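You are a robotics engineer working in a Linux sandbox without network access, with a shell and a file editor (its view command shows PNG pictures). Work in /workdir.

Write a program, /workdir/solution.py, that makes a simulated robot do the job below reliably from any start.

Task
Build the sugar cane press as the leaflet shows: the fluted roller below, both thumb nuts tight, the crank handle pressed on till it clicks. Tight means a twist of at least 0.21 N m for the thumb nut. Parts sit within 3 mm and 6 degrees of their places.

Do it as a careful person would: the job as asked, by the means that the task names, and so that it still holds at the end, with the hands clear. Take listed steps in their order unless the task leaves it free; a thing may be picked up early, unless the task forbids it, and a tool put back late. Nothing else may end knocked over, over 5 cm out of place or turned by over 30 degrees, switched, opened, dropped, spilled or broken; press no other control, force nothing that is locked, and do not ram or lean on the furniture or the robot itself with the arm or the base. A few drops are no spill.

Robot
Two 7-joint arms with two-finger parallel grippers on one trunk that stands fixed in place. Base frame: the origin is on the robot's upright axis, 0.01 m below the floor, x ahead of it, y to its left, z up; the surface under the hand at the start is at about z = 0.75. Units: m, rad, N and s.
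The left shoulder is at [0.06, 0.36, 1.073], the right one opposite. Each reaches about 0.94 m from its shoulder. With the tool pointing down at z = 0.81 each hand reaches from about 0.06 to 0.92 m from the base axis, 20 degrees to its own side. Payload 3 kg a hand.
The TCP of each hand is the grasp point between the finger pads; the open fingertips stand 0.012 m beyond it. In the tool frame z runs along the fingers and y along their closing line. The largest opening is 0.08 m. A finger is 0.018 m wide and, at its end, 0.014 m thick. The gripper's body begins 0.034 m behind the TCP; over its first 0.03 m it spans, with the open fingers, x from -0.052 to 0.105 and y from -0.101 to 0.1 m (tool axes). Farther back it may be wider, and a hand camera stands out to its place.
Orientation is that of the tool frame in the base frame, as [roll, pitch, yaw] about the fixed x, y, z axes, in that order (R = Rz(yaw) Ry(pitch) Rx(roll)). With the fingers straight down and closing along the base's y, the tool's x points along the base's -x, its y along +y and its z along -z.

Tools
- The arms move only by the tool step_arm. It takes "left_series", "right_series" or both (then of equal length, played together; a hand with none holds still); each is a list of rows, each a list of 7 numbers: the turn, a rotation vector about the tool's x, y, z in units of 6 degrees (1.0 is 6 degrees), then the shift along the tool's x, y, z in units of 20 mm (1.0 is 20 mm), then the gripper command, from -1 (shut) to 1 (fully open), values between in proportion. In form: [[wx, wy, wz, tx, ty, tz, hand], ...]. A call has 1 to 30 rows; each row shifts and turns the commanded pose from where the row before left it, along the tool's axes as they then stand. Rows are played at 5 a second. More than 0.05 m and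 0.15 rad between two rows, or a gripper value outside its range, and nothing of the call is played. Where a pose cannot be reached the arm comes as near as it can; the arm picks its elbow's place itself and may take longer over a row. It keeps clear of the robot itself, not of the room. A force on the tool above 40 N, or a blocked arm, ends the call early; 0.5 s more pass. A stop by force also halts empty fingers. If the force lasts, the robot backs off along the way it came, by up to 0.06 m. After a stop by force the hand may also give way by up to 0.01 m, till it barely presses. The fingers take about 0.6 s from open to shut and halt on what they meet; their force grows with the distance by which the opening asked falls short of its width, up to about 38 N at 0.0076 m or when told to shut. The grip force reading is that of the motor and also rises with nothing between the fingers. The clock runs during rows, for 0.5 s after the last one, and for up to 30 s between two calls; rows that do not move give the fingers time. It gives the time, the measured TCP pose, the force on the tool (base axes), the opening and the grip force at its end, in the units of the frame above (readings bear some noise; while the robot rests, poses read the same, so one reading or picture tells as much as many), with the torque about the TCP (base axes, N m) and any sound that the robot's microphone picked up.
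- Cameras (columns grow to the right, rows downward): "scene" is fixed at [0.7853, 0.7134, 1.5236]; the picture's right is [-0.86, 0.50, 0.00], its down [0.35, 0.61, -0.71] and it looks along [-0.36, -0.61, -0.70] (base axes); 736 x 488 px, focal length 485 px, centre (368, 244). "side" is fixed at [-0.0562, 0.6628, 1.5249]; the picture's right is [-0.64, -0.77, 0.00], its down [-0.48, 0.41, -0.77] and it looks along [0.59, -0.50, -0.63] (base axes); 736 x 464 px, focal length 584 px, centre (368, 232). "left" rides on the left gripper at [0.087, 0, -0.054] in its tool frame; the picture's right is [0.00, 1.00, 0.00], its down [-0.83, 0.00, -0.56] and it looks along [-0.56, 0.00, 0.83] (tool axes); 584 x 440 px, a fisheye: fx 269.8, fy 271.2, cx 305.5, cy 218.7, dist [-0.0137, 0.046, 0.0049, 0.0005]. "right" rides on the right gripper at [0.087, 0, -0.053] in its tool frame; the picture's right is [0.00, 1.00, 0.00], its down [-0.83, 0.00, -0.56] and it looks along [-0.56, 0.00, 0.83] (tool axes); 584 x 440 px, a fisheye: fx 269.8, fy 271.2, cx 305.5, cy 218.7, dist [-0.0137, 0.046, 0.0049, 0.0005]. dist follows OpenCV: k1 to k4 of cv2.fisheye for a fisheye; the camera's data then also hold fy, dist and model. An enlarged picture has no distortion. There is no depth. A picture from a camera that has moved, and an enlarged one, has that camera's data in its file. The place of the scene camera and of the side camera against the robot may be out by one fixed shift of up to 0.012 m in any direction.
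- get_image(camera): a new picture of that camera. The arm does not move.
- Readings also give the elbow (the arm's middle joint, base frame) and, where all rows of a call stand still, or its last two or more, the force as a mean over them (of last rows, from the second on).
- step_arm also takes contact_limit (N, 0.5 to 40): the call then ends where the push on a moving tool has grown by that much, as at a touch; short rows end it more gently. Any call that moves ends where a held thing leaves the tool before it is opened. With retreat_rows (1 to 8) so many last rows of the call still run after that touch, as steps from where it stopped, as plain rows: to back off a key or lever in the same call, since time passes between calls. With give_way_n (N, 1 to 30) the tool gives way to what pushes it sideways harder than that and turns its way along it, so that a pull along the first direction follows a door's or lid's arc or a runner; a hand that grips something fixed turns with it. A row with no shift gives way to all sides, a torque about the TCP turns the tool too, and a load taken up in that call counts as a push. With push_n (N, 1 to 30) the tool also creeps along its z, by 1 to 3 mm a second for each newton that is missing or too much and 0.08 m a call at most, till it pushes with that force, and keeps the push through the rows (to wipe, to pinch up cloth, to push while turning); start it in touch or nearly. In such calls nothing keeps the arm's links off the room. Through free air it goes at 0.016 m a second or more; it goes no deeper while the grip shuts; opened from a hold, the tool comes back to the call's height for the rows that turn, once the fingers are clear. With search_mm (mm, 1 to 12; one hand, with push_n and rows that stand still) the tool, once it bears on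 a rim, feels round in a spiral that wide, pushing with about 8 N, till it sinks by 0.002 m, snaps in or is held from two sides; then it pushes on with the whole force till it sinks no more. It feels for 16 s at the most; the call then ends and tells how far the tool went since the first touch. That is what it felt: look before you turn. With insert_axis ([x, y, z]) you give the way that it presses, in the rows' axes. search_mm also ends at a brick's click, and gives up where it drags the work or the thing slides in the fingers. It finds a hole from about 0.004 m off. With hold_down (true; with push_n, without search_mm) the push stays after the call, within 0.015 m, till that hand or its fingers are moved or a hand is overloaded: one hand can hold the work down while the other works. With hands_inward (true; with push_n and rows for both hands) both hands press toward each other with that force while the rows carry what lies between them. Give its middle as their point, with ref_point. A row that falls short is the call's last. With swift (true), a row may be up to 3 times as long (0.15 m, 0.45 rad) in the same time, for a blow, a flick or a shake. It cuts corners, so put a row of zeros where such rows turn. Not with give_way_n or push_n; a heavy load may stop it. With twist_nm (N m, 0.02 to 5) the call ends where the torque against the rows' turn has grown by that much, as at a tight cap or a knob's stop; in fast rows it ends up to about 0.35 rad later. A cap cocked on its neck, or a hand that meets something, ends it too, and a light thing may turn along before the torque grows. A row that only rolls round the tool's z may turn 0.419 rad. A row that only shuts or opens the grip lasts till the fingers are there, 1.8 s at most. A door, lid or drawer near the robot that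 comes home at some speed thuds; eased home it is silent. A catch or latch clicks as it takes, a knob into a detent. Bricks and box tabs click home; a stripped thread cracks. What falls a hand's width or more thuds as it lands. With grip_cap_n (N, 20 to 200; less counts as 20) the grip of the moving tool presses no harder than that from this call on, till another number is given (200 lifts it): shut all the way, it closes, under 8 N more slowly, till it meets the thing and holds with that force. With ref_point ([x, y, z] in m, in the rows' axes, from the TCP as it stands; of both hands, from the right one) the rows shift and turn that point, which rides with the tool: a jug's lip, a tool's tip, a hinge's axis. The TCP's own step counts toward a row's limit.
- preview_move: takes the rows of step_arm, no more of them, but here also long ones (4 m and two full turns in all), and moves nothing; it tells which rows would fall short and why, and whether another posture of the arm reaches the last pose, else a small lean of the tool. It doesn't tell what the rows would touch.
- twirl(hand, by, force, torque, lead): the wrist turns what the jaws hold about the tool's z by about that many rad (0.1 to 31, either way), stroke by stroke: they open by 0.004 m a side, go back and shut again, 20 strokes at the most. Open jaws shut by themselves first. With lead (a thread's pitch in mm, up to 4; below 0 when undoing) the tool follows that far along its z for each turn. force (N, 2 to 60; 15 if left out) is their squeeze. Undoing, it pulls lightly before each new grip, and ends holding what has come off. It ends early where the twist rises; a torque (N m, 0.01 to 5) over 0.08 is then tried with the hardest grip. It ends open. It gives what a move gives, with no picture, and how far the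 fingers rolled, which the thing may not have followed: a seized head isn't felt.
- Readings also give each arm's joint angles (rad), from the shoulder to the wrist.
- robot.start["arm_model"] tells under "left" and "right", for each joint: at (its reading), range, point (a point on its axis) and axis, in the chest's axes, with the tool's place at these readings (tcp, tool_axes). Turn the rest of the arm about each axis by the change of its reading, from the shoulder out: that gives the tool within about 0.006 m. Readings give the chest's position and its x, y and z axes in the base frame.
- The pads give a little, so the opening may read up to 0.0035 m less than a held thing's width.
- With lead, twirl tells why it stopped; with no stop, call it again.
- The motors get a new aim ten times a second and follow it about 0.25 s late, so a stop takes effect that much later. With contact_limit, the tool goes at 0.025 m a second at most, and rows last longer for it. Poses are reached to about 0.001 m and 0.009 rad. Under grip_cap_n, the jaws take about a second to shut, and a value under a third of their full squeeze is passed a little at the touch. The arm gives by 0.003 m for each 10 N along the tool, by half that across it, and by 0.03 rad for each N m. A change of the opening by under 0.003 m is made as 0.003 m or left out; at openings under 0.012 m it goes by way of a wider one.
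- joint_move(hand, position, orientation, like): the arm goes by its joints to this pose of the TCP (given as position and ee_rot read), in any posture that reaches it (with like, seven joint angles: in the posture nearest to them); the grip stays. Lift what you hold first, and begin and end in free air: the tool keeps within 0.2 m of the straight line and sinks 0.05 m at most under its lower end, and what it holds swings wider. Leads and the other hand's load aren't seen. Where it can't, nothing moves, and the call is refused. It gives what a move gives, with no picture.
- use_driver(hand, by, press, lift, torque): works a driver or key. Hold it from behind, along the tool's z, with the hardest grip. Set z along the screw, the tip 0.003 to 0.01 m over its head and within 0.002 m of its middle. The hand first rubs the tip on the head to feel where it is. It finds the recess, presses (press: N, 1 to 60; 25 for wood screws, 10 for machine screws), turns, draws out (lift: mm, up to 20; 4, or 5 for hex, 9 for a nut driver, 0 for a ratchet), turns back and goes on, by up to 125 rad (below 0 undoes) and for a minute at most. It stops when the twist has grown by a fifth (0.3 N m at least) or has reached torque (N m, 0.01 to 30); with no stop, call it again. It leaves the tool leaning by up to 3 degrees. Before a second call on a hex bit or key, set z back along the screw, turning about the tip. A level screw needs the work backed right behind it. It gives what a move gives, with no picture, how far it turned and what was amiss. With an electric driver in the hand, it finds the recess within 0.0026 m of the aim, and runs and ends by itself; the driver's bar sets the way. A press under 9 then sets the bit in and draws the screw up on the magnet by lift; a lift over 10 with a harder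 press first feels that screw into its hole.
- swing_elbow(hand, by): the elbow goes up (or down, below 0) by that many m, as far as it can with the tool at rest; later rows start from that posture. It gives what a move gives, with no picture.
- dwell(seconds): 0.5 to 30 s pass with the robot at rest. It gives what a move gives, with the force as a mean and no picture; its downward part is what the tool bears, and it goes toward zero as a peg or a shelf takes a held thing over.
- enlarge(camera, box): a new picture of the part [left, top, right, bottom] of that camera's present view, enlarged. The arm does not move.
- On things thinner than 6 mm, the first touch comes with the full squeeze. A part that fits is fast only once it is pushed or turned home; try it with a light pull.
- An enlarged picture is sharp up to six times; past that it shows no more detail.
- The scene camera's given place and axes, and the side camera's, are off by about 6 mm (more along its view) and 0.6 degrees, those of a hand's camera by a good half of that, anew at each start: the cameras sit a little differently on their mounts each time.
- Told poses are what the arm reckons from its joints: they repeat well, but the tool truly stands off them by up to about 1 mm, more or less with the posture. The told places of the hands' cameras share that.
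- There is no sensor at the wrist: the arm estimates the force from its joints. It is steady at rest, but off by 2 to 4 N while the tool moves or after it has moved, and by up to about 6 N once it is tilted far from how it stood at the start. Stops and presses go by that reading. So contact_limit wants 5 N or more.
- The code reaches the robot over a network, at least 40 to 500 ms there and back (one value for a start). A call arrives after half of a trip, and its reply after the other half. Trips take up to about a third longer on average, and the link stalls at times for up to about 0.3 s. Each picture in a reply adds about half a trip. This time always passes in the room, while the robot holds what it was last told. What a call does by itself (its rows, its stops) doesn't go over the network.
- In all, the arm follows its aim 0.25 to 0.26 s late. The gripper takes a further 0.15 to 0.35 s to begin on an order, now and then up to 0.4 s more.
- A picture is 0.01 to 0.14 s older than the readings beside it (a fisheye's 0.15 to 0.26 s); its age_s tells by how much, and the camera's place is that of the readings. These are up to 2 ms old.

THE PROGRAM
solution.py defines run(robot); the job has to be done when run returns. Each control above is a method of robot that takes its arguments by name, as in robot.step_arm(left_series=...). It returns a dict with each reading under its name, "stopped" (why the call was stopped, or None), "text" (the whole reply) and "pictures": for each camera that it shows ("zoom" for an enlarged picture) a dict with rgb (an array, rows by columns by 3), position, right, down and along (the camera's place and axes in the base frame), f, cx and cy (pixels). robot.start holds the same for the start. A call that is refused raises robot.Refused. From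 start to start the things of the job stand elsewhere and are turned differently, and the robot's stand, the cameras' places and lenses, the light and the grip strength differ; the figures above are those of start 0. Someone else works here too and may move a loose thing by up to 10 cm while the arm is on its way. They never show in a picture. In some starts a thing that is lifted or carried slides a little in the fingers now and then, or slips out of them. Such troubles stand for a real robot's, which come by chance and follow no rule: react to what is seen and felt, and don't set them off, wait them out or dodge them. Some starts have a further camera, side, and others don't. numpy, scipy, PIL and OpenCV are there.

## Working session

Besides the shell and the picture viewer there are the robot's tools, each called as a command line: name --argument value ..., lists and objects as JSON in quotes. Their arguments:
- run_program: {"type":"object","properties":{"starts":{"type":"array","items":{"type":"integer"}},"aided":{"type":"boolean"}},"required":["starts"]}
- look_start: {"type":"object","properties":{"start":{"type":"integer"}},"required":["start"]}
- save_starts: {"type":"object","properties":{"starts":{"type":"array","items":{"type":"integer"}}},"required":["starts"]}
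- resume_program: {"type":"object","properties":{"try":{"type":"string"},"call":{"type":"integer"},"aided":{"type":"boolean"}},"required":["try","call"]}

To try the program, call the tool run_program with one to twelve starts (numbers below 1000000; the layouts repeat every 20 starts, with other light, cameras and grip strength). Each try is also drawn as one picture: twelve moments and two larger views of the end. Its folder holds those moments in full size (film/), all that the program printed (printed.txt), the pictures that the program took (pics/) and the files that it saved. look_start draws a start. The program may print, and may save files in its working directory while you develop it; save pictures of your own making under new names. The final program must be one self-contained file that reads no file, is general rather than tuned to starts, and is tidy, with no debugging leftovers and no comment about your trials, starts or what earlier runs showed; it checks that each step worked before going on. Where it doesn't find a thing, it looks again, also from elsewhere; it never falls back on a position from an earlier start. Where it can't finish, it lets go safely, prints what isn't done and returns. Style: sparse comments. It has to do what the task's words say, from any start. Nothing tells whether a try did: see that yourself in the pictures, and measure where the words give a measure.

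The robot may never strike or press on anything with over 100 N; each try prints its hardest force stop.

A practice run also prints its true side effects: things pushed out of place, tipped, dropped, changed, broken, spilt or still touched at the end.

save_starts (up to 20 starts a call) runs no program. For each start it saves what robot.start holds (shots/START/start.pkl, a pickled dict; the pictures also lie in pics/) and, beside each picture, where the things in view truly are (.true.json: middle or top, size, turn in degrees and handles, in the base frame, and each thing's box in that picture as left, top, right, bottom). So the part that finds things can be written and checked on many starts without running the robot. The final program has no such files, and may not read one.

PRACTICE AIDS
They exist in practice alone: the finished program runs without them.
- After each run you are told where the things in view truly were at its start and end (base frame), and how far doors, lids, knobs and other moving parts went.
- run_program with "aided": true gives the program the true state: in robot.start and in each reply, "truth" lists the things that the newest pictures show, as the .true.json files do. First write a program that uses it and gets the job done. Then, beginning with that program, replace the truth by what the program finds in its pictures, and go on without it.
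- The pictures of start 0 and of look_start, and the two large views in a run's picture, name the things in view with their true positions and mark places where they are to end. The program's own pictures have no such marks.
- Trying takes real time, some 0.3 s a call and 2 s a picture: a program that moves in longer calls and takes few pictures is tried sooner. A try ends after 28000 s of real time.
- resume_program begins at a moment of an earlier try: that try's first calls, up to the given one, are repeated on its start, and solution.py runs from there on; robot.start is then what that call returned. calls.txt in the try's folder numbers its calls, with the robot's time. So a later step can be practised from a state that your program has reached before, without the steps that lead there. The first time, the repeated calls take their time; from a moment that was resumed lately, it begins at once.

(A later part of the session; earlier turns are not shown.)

View /workdir/pics/m2.png

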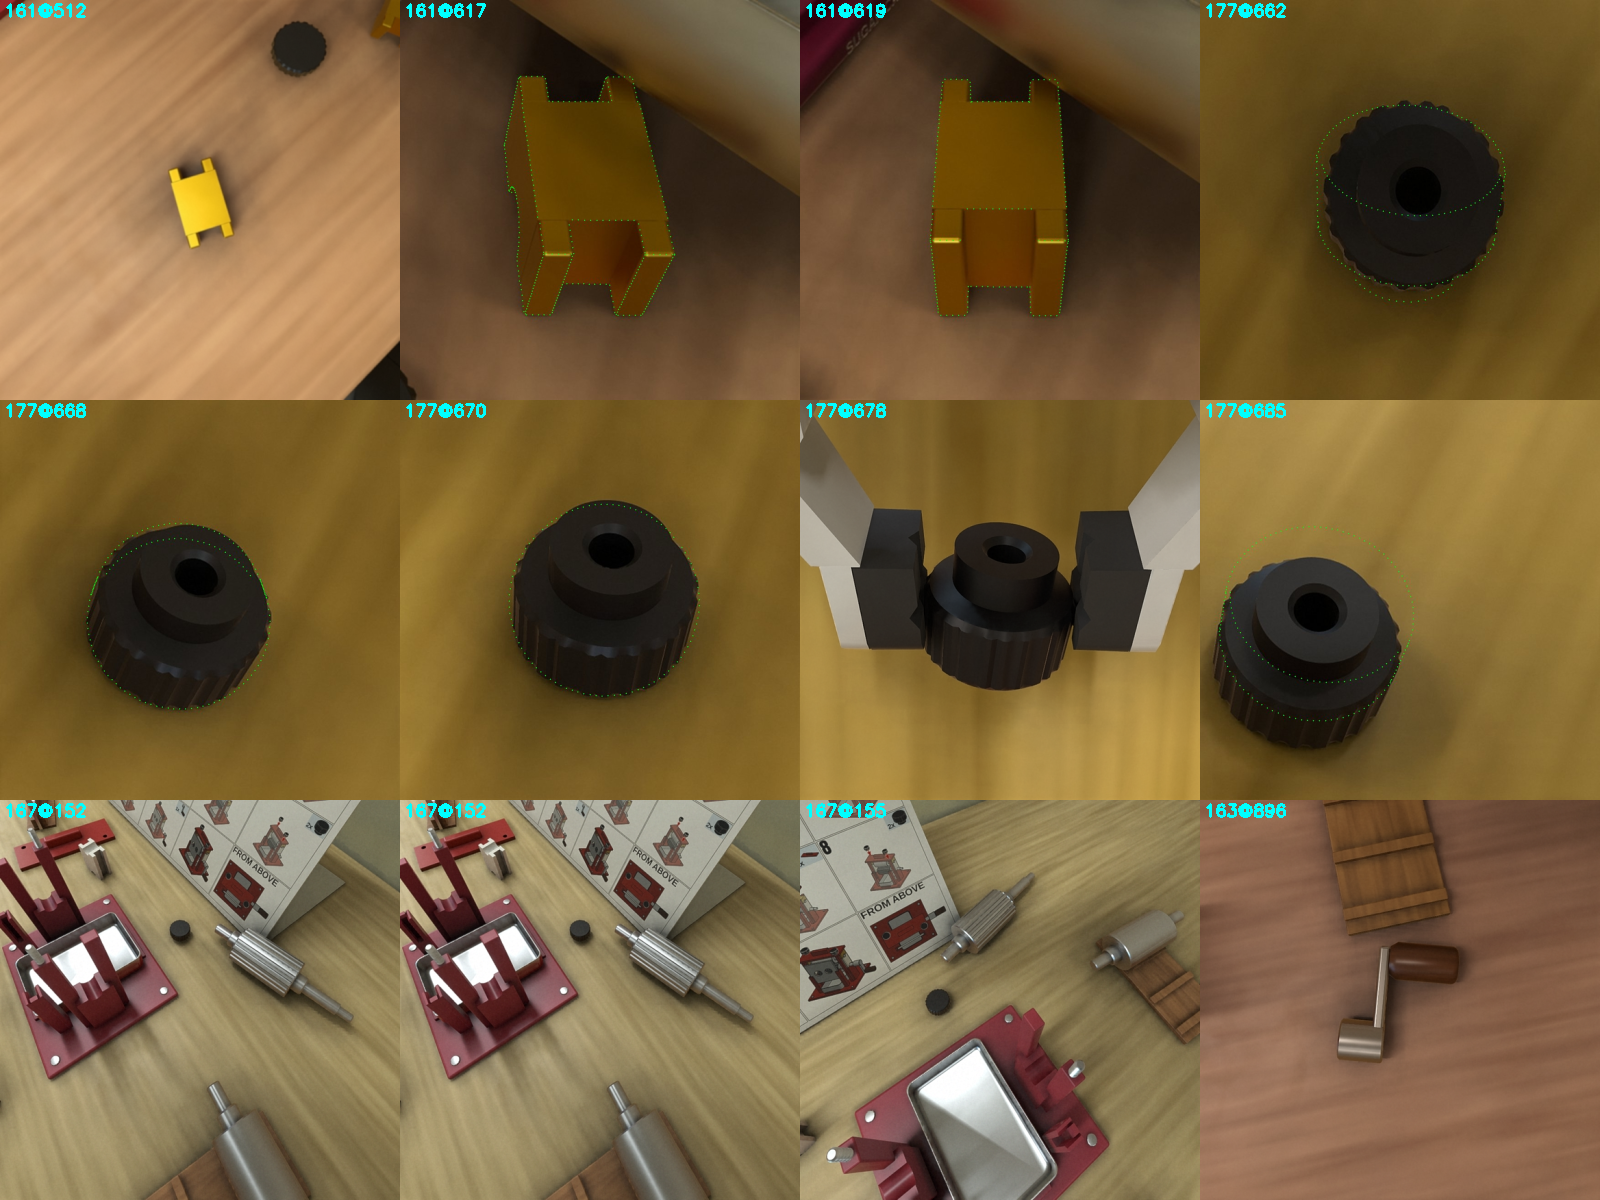

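```bash
cd /workdir && wc -l src/*.py && cat src/a_geom.py src/b_parts.py
```

```text
   249 src/a_geom.py
   239 src/b_parts.py
   412 src/c_vision.py
   202 src/d_arm.py
   848 src/e_task.py
    54 src/x_collect.py
    75 src/x_dev.py
    23 src/x_run.py
  2102 total
"""Builds the sugar cane press in the leaflet's order, guided by edge models of its parts."""
import contextlib
import dataclasses
import functools
import heapq
import itertools

import cv2
import numpy as np
from scipy.ndimage import maximum_filter1d
from scipy.optimize import least_squares
from scipy.spatial.transform import Rotation

MM = 0.001
DEG = np.pi / 180


# ---------------------------------------------------------------- poses

def spin(vector):
    return Rotation.from_rotvec(vector).as_matrix()


def spin_of(matrix):
    return Rotation.from_matrix(matrix).as_rotvec()


def pose(position=(0, 0, 0), turn=np.eye(3)):
    T = np.eye(4)
    T[:3, :3], T[:3, 3] = turn, position
    return T


def shift(x=0.0, y=0.0, z=0.0):
    return pose((x, y, z))


def rx(angle):
    return pose(turn=spin((angle, 0, 0)))


def ry(angle):
    return pose(turn=spin((0, angle, 0)))


def rz(angle):
    return pose(turn=spin((0, 0, angle)))


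def inv(T):
    return pose(-T[:3, :3].T @ T[:3, 3], T[:3, :3].T)


def carry(T, points):
    return np.asarray(points) @ T[:3, :3].T + T[:3, 3]


def nudged(T, step):
    """T shifted by step[:3] and turned by step[3:] about its own origin, both in the outer axes."""
    return pose(T[:3, 3] + step[:3], spin(step[3:]) @ T[:3, :3])


def offset(A, B):
    """The nudge that takes A to B."""
    return np.r_[B[:3, 3] - A[:3, 3], spin_of(B[:3, :3] @ A[:3, :3].T)]


def apart(A, B):
    step = offset(A, B)
    return np.linalg.norm(step[:3]), np.linalg.norm(step[3:])


def heading(T):
    return np.arctan2(T[1, 0], T[0, 0])


def levelled(T):
    return pose(T[:3, 3]) @ rz(heading(T))


def unit(v):
    return v / np.maximum(np.linalg.norm(v, axis=-1, keepdims=True), 1e-12)


def dot(a, b):
    return np.einsum("...i,...i->...", a, b)


UP = np.array([0, 0, 1.0])
DOWN = ry(np.pi)


# ---------------------------------------------------------------- solid models

class Prism:
    """Outlines (mm; holes run clockwise) drawn out along one axis."""

    def __init__(self, loops, lo, hi, axis=2, bevel=0.0):
        self.loops = [np.asarray(loop, float) * MM for loop in loops]
        self.lo, self.hi = sorted((lo * MM, hi * MM))
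        self.bevel = bevel * MM
        self.order = [(axis + 1) % 3, (axis + 2) % 3, axis]
        self.corner = np.vstack(self.loops)
        self.side = np.vstack([np.roll(loop, -1, 0) - loop for loop in self.loops])
        self.least, self.most = self.corner.min(0), self.corner.max(0)

    def edges(self, spacing):
        """Rows of point, tangent, the two faces' normals, smoothness and bevel."""
        rows, up, back = [], np.array([0, 0, 1.0]), np.argsort(self.order)

        def add(a, b, at, n1, n2, smooth):
            for t in at:
                vectors = (a + t * (b - a), unit(b - a), n1, n2)
                rows.append(np.r_[np.concatenate([v[back] for v in vectors]), smooth, self.bevel * (not smooth)])

        def spread(length):
            n = max(1, round(length / spacing))
            return (np.arange(n) + 0.5) / n

        for loop in self.loops:
            sides = np.roll(loop, -1, 0) - loop
            normals = unit(np.c_[sides[:, 1], -sides[:, 0], 0 * sides[:, 0]])
            for i, (a, side, normal) in enumerate(zip(loop, sides, normals)):
                length = np.linalg.norm(side)
                smooth = normal @ normals[i - 1] > 0.9
                if not smooth or i % max(1, round(spacing / length)) == 0:
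                    for z, cap in ((self.lo, -up), (self.hi, up)):
                        add(np.r_[a, z], np.r_[a + side, z], spread(length), normal, cap, False)
                if sides[i - 1] @ normal[:2] > 0:
                    add(np.r_[a, self.lo], np.r_[a, self.hi], spread(self.hi - self.lo), normal, normals[i - 1], smooth)
        return np.array(rows)

    def crossings(self, start, way):
        gap = self.corner - start[:, None]
        det = way[:, None, 0] * self.side[:, 1] - way[:, None, 1] * self.side[:, 0] + 1e-20
        t = (gap[..., 0] * self.side[:, 1] - gap[..., 1] * self.side[:, 0]) / det
        s = (gap[..., 0] * way[:, None, 1] - gap[..., 1] * way[:, None, 0]) / det
        return ((t > 0) & (t < 1) & (s >= 0) & (s < 1)).sum(1)

    def encloses(self, flat):
        return self.crossings(flat, np.tile([1.0, 0.37], (len(flat), 1))) % 2 == 1

    def blocks(self, a, b):
        """Whether each segment from a to b passes through the solid."""
        way = (b - a)[:, self.order]
        a = a[:, self.order]
        ends = (np.array([[self.lo], [self.hi]]) - a[:, 2]) / (way[:, 2] + 1e-15)
        t0, t1 = np.maximum(ends.min(0), 0), np.minimum(ends.max(0), 1)
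        p, q = a[:, :2] + t0[:, None] * way[:, :2], a[:, :2] + t1[:, None] * way[:, :2]
        hit = (t0 < t1) & (np.maximum(p, q) > self.least).all(1) & (np.minimum(p, q) < self.most).all(1)
        if hit.any():
            hit[hit] = (self.crossings(p[hit], (q - p)[hit]) > 0) | self.encloses(p[hit])
        return hit

    def distance(self, points, reach):
        """The least distance of the points from the solid (below 0 inside), or reach if that is less."""
        p = points[:, self.order]
        along = np.maximum(self.lo - p[:, 2], p[:, 2] - self.hi)
        near = (along < reach) & (np.maximum(self.least - p[:, :2], p[:, :2] - self.most).max(1) < reach)
        if not near.any():
            return reach
        flat, along = p[near, :2], along[near]
        gap = flat[:, None] - self.corner
        t = np.clip(dot(gap, self.side) / dot(self.side, self.side), 0, 1)
        across = np.linalg.norm(gap - t[..., None] * self.side, axis=2).min(1) * (1 - 2 * self.encloses(flat))
        outside = np.hypot(np.maximum(along, 0), np.maximum(across, 0))
        return min(reach, (outside + np.minimum(np.maximum(along, across), 0)).min())


def arc(u, v, radius, start=0.0, end=352.5, step=7.5):
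    angles = np.linspace(start, end, round(abs(end - start) / step) + 1) * DEG
    return list(zip(u + radius * np.cos(angles), v + radius * np.sin(angles)))


def rect(u0, u1, v0, v1):
    (u0, u1), (v0, v1) = sorted((u0, u1)), sorted((v0, v1))
    return [(u0, v0), (u1, v0), (u1, v1), (u0, v1)]


def rounded(u, v, radius):
    corners = ((1, 1), (-1, 1), (-1, -1), (1, -1))
    return [p for k, (a, b) in enumerate(corners)
            for p in arc(a * (u - radius), b * (v - radius), radius, 90 * k, 90 * k + 90, 15)]


def box(x0, x1, y0, y1, z0, z1, bevel=0.0):
    return Prism([rect(x0, x1, y0, y1)], z0, z1, bevel=bevel)


def disc(x, y, radius, z0, z1, bevel=0.0):
    return Prism([arc(x, y, radius)], z0, z1, bevel=bevel)


def shaft(radius, y0, y1, x=0.0, bevel=0.0):
    return Prism([arc(0, x, radius)], y0, y1, axis=1, bevel=bevel)


class Model:
    """A union of prisms, with points along its edges; the true edges may stray from these by rough (mm)."""

    def __init__(self, solids, spacing=2.03, rough=0.3):
        self.solids, self.shells, self.rough = solids, [], rough * MM
        rows = []
        for solid in solids:
            edges = solid.edges(spacing * MM)
            point, n1, n2 = edges[:, :3], edges[:, 6:9], edges[:, 9:12]
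            self.shells.append(point)
            buried = np.zeros(len(edges), bool)
            for probe in (point + (n1 - 0.5 * n2) * 0.2 * MM, point + (n2 - 0.5 * n1) * 0.2 * MM):
                for other in solids:
                    if other is not solid:
                        buried |= other.blocks(probe, probe + 1e-7)
            rows.append(edges[~buried])
        rows = np.vstack(rows)
        self.point, self.tangent, self.n1, self.n2 = (rows[:, k:k + 3] for k in (0, 3, 6, 9))
        self.smooth, self.bevel = rows[:, 12] > 0, rows[:, 13:]
        self.middle = (self.point.min(0) + self.point.max(0)) / 2
        self.heart = (self.shells[0].min(0) + self.shells[0].max(0)) / 2
        self.radius = np.linalg.norm(self.point - self.middle, axis=1).max()

    def standing(self, turn):
        return shift(z=-carry(turn, self.point)[:, 2].min()) @ turn

    def hides(self, points, eye):
        hidden = np.zeros(len(points), bool)
        for solid in self.solids:
            hidden[~hidden] = solid.blocks(points[~hidden], eye[None])
        return hidden

    def outline(self, eye):
        """Index, place and is-a-silhouette of the edge points that can be seen from eye."""
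        sight = unit(eye - self.point)
        f1, f2 = dot(self.n1, sight), dot(self.n2, sight)
        rim = (f1 > 0) != (f2 > 0)
        index = np.flatnonzero(rim | (~self.smooth & (np.minimum(f1, f2) > 0.06)))
        both = self.n1[index] + self.n2[index]
        free = ~self.hides(self.point[index] + both * 0.05 * MM, eye)
        index, both = index[free], both[free]
        out = unit(np.cross(self.tangent[index], sight[index]))
        out = np.where(rim[index, None], out * np.sign(dot(out, both))[:, None], unit(both))
        return index, self.point[index] + self.bevel[index] * (out - both), rim[index]

    def distance(self, points, reach):
        points = points[np.linalg.norm(points - self.middle, axis=1) < self.radius + max(reach, 0)]
        for solid in self.solids if len(points) else ():
            reach = solid.distance(points, reach)
        return reach


# ---------------------------------------------------------------- the kit (mm)
# Press axes: x from the feed plate to the back, y from the crank along the rollers, z up from the table.

SIGNS = list(itertools.product((1, -1), repeat=2))


def frame_solids():
    solids = [box(-79.9, 79.9, -94.9, 94.9, 0, 8, 3)]
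    for a, b in SIGNS:
        solids += [disc(67 * a, 82 * b, 4.5, 8, 9.5), box(13.15 * a, 26.9 * a, 60.03 * b, 69.97 * b, 8, 157.3, 1.1),
                   box(-46 + 3.25 * a, -46 + 7.3 * a, 45.1 * b, 58.95 * b, 8, 99.8)]
    saddle = [(8, -19), (79.9, -19)] + arc(79.9, 0, 7.35, 270, 90, 15) + [(79.9, 19), (8, 19)]
    for a in (1, -1):
        solids += [disc(20 * a, 65 * a, 3, 157.3, 180, 1), box(66.7 * a, 71.3 * a, -30, 30, 8, 13.5, 0.5),
                   Prism([saddle], 54 * a, 76 * a, axis=1),
                   box(-49.25, -42.75, 54 * a, 58.95 * a, 8, 96.1), box(-49.25, -42.75, 45.1 * a, 54 * a, 8, 56)]
    return solids


def block_solids(height, saddle):
    top = arc(0, height, 7.37, 360, 180, 15) if saddle else []
    core = [(-12.55, 0)] + arc(0, 0, 7.37, 180, 0, 15) + [(12.55, 0), (12.55, height)] + top + [(-12.55, height)]
    cheeks = [box(12.55 * a, 19 * a, 5.7 * b, 11 * b, 0, height, 0.87) for a, b in SIGNS]
    return [Prism([[(z, x) for x, z in core[::-1]]], -11, 11, axis=1)] + cheeks


def roller_solids(radius, reach):
    return [shaft(radius, -39.4, 39.4, bevel=0.5), shaft(11, -52, 52, bevel=1), shaft(6.9, -reach, 76, bevel=0.5)]


FRAME = Model(frame_solids())
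LONG_END = Model([shaft(6.9, -96, -76), shaft(4.8, -111, -96, bevel=1)], 1.03)
ROLLER_REST = Model([box(-43, 43, -37, 37, -31.2, -18.2)])
PLATE_REST = Model([box(-25, 25, -45, 45, -6, 0, 0.5)] + [box(3 * a, 12 * a, -45, 45, 0, 18, 1) for a in (1, -1)])
LEAFLET = Model([Prism([[(0, -96), (265, 53), (0, 96)]], -210, 210, axis=1)], 6.1)
SURROUNDINGS = Model([box(420, 520, -720, 900, 0, 900), box(-700, 420, -720, -620, 0, 900),
                      box(-250, 420, 630, 900, 0, 120)], 20)
BENCH_TOP = np.array([(-0.25, -0.62), (0.42, 0.63)])

HALF_TURN = [np.eye(4), rz(np.pi)]
TILTS = (0, 7, -7, 14, -14, 22, -22, 30, -30, 38, -38)
STEEP = (0, 12, -12, 24, -24, 36, -36, 48, -48)
ALL_ROUND = (*range(0, 360, 18), 45, 135, 225, 315)


def flipped(symmetries, height):
    return symmetries + [S @ shift(z=height * MM) @ rx(np.pi) for S in symmetries]


class Hold:
    """The tool's pose G in a part's axes, the part's width there, and the openings to take it and to let it go."""

    def __init__(self, G, width, cost, spare=0.016):
        self.G, self.width, self.cost = G, width, cost
        self.wide, self.loose = min(max(width + spare, 0.024), 0.08), min(max(width + 0.007, 0.013), 0.08)

    def fits(self, width):
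        return max(self.width - 4.5 * MM, 0.8 * MM) < width < self.width + 2 * MM


def holds(points, across, width, tilts=TILTS, cost=0.0):
    """Holds at the points (the best first) with the fingers closing along x or y, tilted about that line."""
    return [Hold(pose(np.multiply(point, MM)) @ rz(yaw * DEG) @ ry(tilt * DEG) @ DOWN, width * MM, cost + 0.1 * ((k + 1) // 2) ** 2)
            for k, point in enumerate(points) for yaw in {"x": (90, 270), "y": (0, 180)}[across] for tilt in tilts]


def holds_round(middle, size, across, cost=0.0):
    """Holds on a block with the fingers closing along one axis (0 to 2), at its faces and at its edges."""
    line, u, v = np.roll(np.eye(3), -across, 0)
    found = []
    for out in (u, -u, v, -v, u + v, u - v, v - u, -u - v):
        at_face = out @ out == 1
        for inset, tilt, side in itertools.product(
                (8, 0) if at_face else (3,), (0, 18, -18, 36, -36) if at_face else (0, 9, -9, 27, -27, 45, -45), (1, -1)):
            z = spin(tilt * DEG * line) @ unit(-out)
            G = pose((middle + out * (np.divide(size, 2) - inset)) * MM, np.c_[side * np.cross(line, z), side * line, z])
            found.append(Hold(G, size[across] * MM, cost + 0.03 * (8 - inset)))
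    return found


class Kind:
    """A sort of part.

    seats: its places in the press. faces: (turn, yaw period) of the ways it can lie, the usual one first.
    fitting, moving: the holds for putting it into its seat, and for setting it down elsewhere or on another face.
    stages: heights over the seat at which it is lined up. play: how nearly it has to be lined up.
    short: how far from its seat it may be let go, to slide or be turned home.
    rest: what it usually lies on, and raised: by how much that lifts it.
    """

    def __init__(self, name, model, symmetries, seats, faces, fitting, moving, stages, play=0.35, short=0, rest=None, raised=0):
        self.name, self.model, self.symmetries, self.rest = name, model, symmetries, rest
        self.seats = [pose(np.array(seat) * MM) for seat in seats]
        self.faces = [(model.standing(turn), period * DEG) for turn, period in faces]
        self.fitting, self.moving, twins = fitting, [], np.zeros((1, 4, 4))
        for hold in moving:
            if np.abs(twins - hold.G).max((1, 2)).min() > 1e-4:
                self.moving.append(hold)
                twins = np.vstack([twins, np.array(symmetries) @ hold.G])
        self.stages, self.play, self.short, self.raised = np.array(stages) * MM, play * MM, short * MM, raised * MM


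UPRIGHT, ON_SIDE, ON_END, UPTURNED = np.eye(4), rx(np.pi / 2), ry(np.pi / 2), rx(np.pi)
ROLLED = [ry(angle * DEG) for angle in range(0, 360, 15)]

PAN = Kind(
    "juice pan",
    Model([Prism([rounded(64.8, 40.6, 8), rounded(63.8, 39.6, 7)[::-1]], 3, 27.7),
           Prism([rounded(64.8, 40.6, 8)], 0, 3, bevel=3)]),
    HALF_TURN, seats=[(0, 0, 8)], faces=[(UPRIGHT, 180)],
    fitting=[hold for x in (63.6, -63.6) for hold in holds([(x, y, 22) for y in (0, 12, -12)], "x", 3)],
    moving=holds([(x, 39.4, 22) for x in (0, 22, -22, 44, -44)], "y", 3) + holds([(63.6, y, 22) for y in (0, 20, -20)], "x", 3),
    stages=(105, 14), play=0.6)
FLUTED = Kind(
    "fluted roller", Model(roller_solids(23.7, 96) + [shaft(4.8, -111, -96, bevel=1)], 1.53),
    ROLLED, seats=[(0, 0, 79.6)], faces=[(UPRIGHT, 360)],
    fitting=holds([(0, y, 2) for y in (-2, -8, 6)], "x", 47.4),
    moving=holds([(0, y, 2) for y in (-2, -16, 14, -30, 30)], "x", 47.4, STEEP),
    stages=(95, 18), play=0.7, rest=ROLLER_REST, raised=7.5)
SMOOTH = Kind(
    "smooth roller", Model(roller_solids(24, 76), 1.53),
    [S @ roll for S in HALF_TURN for roll in ROLLED], seats=[(0, 0, 132.6)], faces=[(UPRIGHT, 180)],
    fitting=holds([(0, y, 2) for y in (0, -7, 7)], "x", 48),
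    moving=holds([(0, y, 2) for y in (0, 15, 30)], "x", 48, STEEP),
    stages=(42, 18), play=0.7, rest=ROLLER_REST, raised=7.2)
TALL = Kind(
    "tall block", Model(block_solids(53, True), 1.03),
    flipped(HALF_TURN, 53), seats=[(0, 65, 80), (0, -65, 80)], faces=[(UPRIGHT, 180), (ON_SIDE, 180), (ON_END, 180)],
    fitting=holds([(0, 0, 48)], "y", 22),
    moving=[hold for k in range(3) for hold in holds_round((0, 0, 26.5), (38, 22, 53), k, 0.5 * (k == 2))],
    stages=(106, 82), short=26)
SHORT = Kind(
    "short block", Model(block_solids(23.6, False), 1.03),
    HALF_TURN, seats=[(0, 65, 133), (0, -65, 133)], faces=[(UPRIGHT, 180), (ON_SIDE, 360), (ON_END, 360), (UPTURNED, 180)],
    fitting=holds([(0, 0, 26)], "y", 22),
    moving=[hold for k in range(3) for hold in holds_round((0, 0, 11.8), (38, 22, 23.6), k, 0.5 * (k == 2))],
    stages=(53, 29), short=16)
BRIDGE = Kind(
    "top bridge",
    Model([Prism([rect(-28, 28, -80, 80), arc(20, 65, 3.85)[::-1], arc(-20, -65, 3.85)[::-1]], 0, 8),
           box(-7, 7, -29.8, 29.8, 8, 26, 2.5)], 1.53),
    HALF_TURN, seats=[(0, 0, 157.3)], faces=[(UPRIGHT, 180), (UPTURNED, 180)],
    fitting=holds([(0, 0, 25)], "x", 14),
    moving=holds([(0, 0, 25), (0, 18, 25)], "x", 14, STEEP) + holds([(0, 0, 25)], "y", 59.6)
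    + holds([(0, 45, 14)], "x", 56, STEEP, 0.5) + holds([(0, y, 1) for y in (0, 20, 45)], "x", 56, np.add(TILTS, 180)),
    stages=(38, 27))
NUT = Kind(
    "thumb nut", Model([disc(0, 0, 13.9, 6.5, 20.2, 2), disc(0, 0, 8.9, 0, 6.5)], 1.03, rough=0.65),
    [rz(angle * DEG) for angle in range(0, 360, 15)], seats=[(20, 65, 165.3), (-20, -65, 165.3)],
    faces=[(UPRIGHT, 1), (UPTURNED, 1), (ON_SIDE, 360), (rx(53 * DEG), 360)],
    fitting=holds([(0, 0, 16)], "x", 27.8, TILTS[:7])[:7],
    moving=holds_round((0, 0, 13.35), (27.8, 16, 19.7), 0) + holds_round((0, 0, 10.1), (24, 24, 20.2), 2, 0.2)[:2],
    stages=(30, 19), short=7)
PLATE = Kind(
    "feed plate",
    Model([Prism([rect(-52, 52, 0, 100), arc(20, 50.2, 14)[::-1], arc(-20, 50.2, 14)[::-1]], -2.5, 2.5, axis=0)], 1.03),
    flipped(HALF_TURN, 100), seats=[(-46, 0, 56)], faces=[(UPRIGHT, 180), (ON_END, 180)],
    fitting=holds([(0, 0, 100)], "x", 5),
    moving=[Hold(shift(10.9 * MM, 0, 0.05) @ ON_END @ rz(np.pi) @ DOWN, 11.5 * MM, 0, 0.014)],
    stages=(62, 49), short=28, rest=PLATE_REST, raised=6)
CRANK = Kind(
    "crank handle",
    Model([shaft(12, -26, 0, bevel=1), box(0, 58, -26, -20, -8, 8, 0.8), shaft(12, -70, -26, x=50, bevel=4)], 1.03),
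    [np.eye(4)], seats=[(0, -95, 79.6)], faces=[(UPRIGHT, 360), (UPTURNED, 360)],
    fitting=holds([(50, -50, 3)], "x", 24) + holds([(50, -50, -3)], "x", 24, np.add(TILTS, 180)),
    moving=holds([(50, -48, 5), (0, -9, 5)], "x", 24) + holds([(50, -48, -5), (0, -9, -5)], "x", 24, np.add(TILTS, 180))
    + holds([(50, -45, 5), (50, -45, -5)], "y", 50, ALL_ROUND), stages=(31, 20))
ORDER = [PAN, FLUTED, TALL, SMOOTH, SHORT, BRIDGE, NUT, PLATE, CRANK]
SURE = 0.55


class Thing:
    """A model in its place; for a part also how clearly it was seen there, and whether it lies in its usual way."""

    def __init__(self, model, T, kind=None, score=1.0, usual=False):
        self.model, self.T, self.kind, self.score, self.usual = model, T, kind, score, usual

    @property
    def middle(self):
        return carry(self.T, self.model.middle)

    @property
    def bottom(self):
        return self.points()[:, 2].min()

    def points(self, every=1):
        return carry(self.T, self.model.point[::every])

    def distance(self, points, reach):
        return self.model.distance(carry(inv(self.T), points), reach)

    def cuts(self, other, slack=1.5 * MM):
        inside = np.vstack([self.middle + (self.points(3) - self.middle) * share for share in (0.2, 0.6, 1)])
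        return other.distance(inside, 0) < -slack

    def overlaps(self, other):
        return self.cuts(other) or other.cuts(self) or np.linalg.norm(self.middle - other.middle) < 0.02


# ---------------------------------------------------------------- the gripper (mm, tool axes)

def finger_solids(width, grown=0.0):
    g, y = grown, width / MM / 2
    loop = [(y, 12 + g), (y, -6.5 - g), (y + 9 - g, -7.5 - g), (y + 11 - g, -34), (y + 25.5 + g, -34),
            (y + 25.5 + g, -22), (y + 14.5 + g, -6), (y + 14.5 + g, 12 + g)]
    return [Prism([outline], -9.3 - g, 9.3 + g, axis=0) for outline in (loop, [(-u, v) for u, v in loop[::-1]])]


def lattice(x0, x1, y0, y1, z0, z1, step):
    """Points over the faces of a box."""
    axes = [np.linspace(a, b, int(np.ceil((b - a) / step)) + 1) for a, b in ((x0, x1), (y0, y1), (z0, z1))]
    points = np.stack(np.meshgrid(*axes), -1).reshape(-1, 3)
    return points[((points == points.min(0)) | (points == points.max(0))).any(1)] * MM


HAND_BODY = np.vstack([
    lattice(-20, 20, -101, 101, -46, -34, 5), lattice(-24, 24, -101, 101, -70, -58, 12),
    lattice(-30, 30, -101, 101, -125, -85, 14), lattice(-52, -28, -22, 22, -79, -45, 6),
    carry(shift(0.088, 0, -0.0655) @ ry(-34.4 * DEG), lattice(-12.5, 12.5, -11.5, 11.5, -12.5, 12.5, 5)),
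    carry(shift(0.052, 0, -0.080) @ ry(-24 * DEG), lattice(-28, 28, -5, 5, -5, 5, 5)),
    [(x * MM, y * MM, -z * MM) for z in range(105, 260, 12) for x, y in arc(0, 0, 45, end=345, step=15)],
    carry(rz(45 * DEG), lattice(40, 90, -28, 28, -140, -105, 12))])

# Middles of spheres that cover the wrist and forearm: toward the elbow, and along the wrist's axis.
FOREARM = np.array([(0, -8), (0, 22), (0, 52), (0, 82), (45, 82), (90, 76), (135, 66), (180, 45), (220, 10), (270, 0)]) * MM
FOREARM_RADIUS = 0.052


def finger_points(width):
    pad = np.vstack([lattice(-9, 9, 0, 14.5, -6.5, 12, 4), lattice(-10, 10, 14, 20, -15, -14, 4),
                     lattice(-10.5, 10.5, 12, 25.5, -34, -22, 5)]) + [0, width / 2, 0]
    return np.vstack([pad, pad * [1, -1, 1]])


def hand_screen(T, width):
    """The parts of the hand that hide things from its camera."""
    return Thing(Model(finger_solids(width, 1.5) + [box(-20, 20, -101, 101, -90, -34.5)], 50), T)
```

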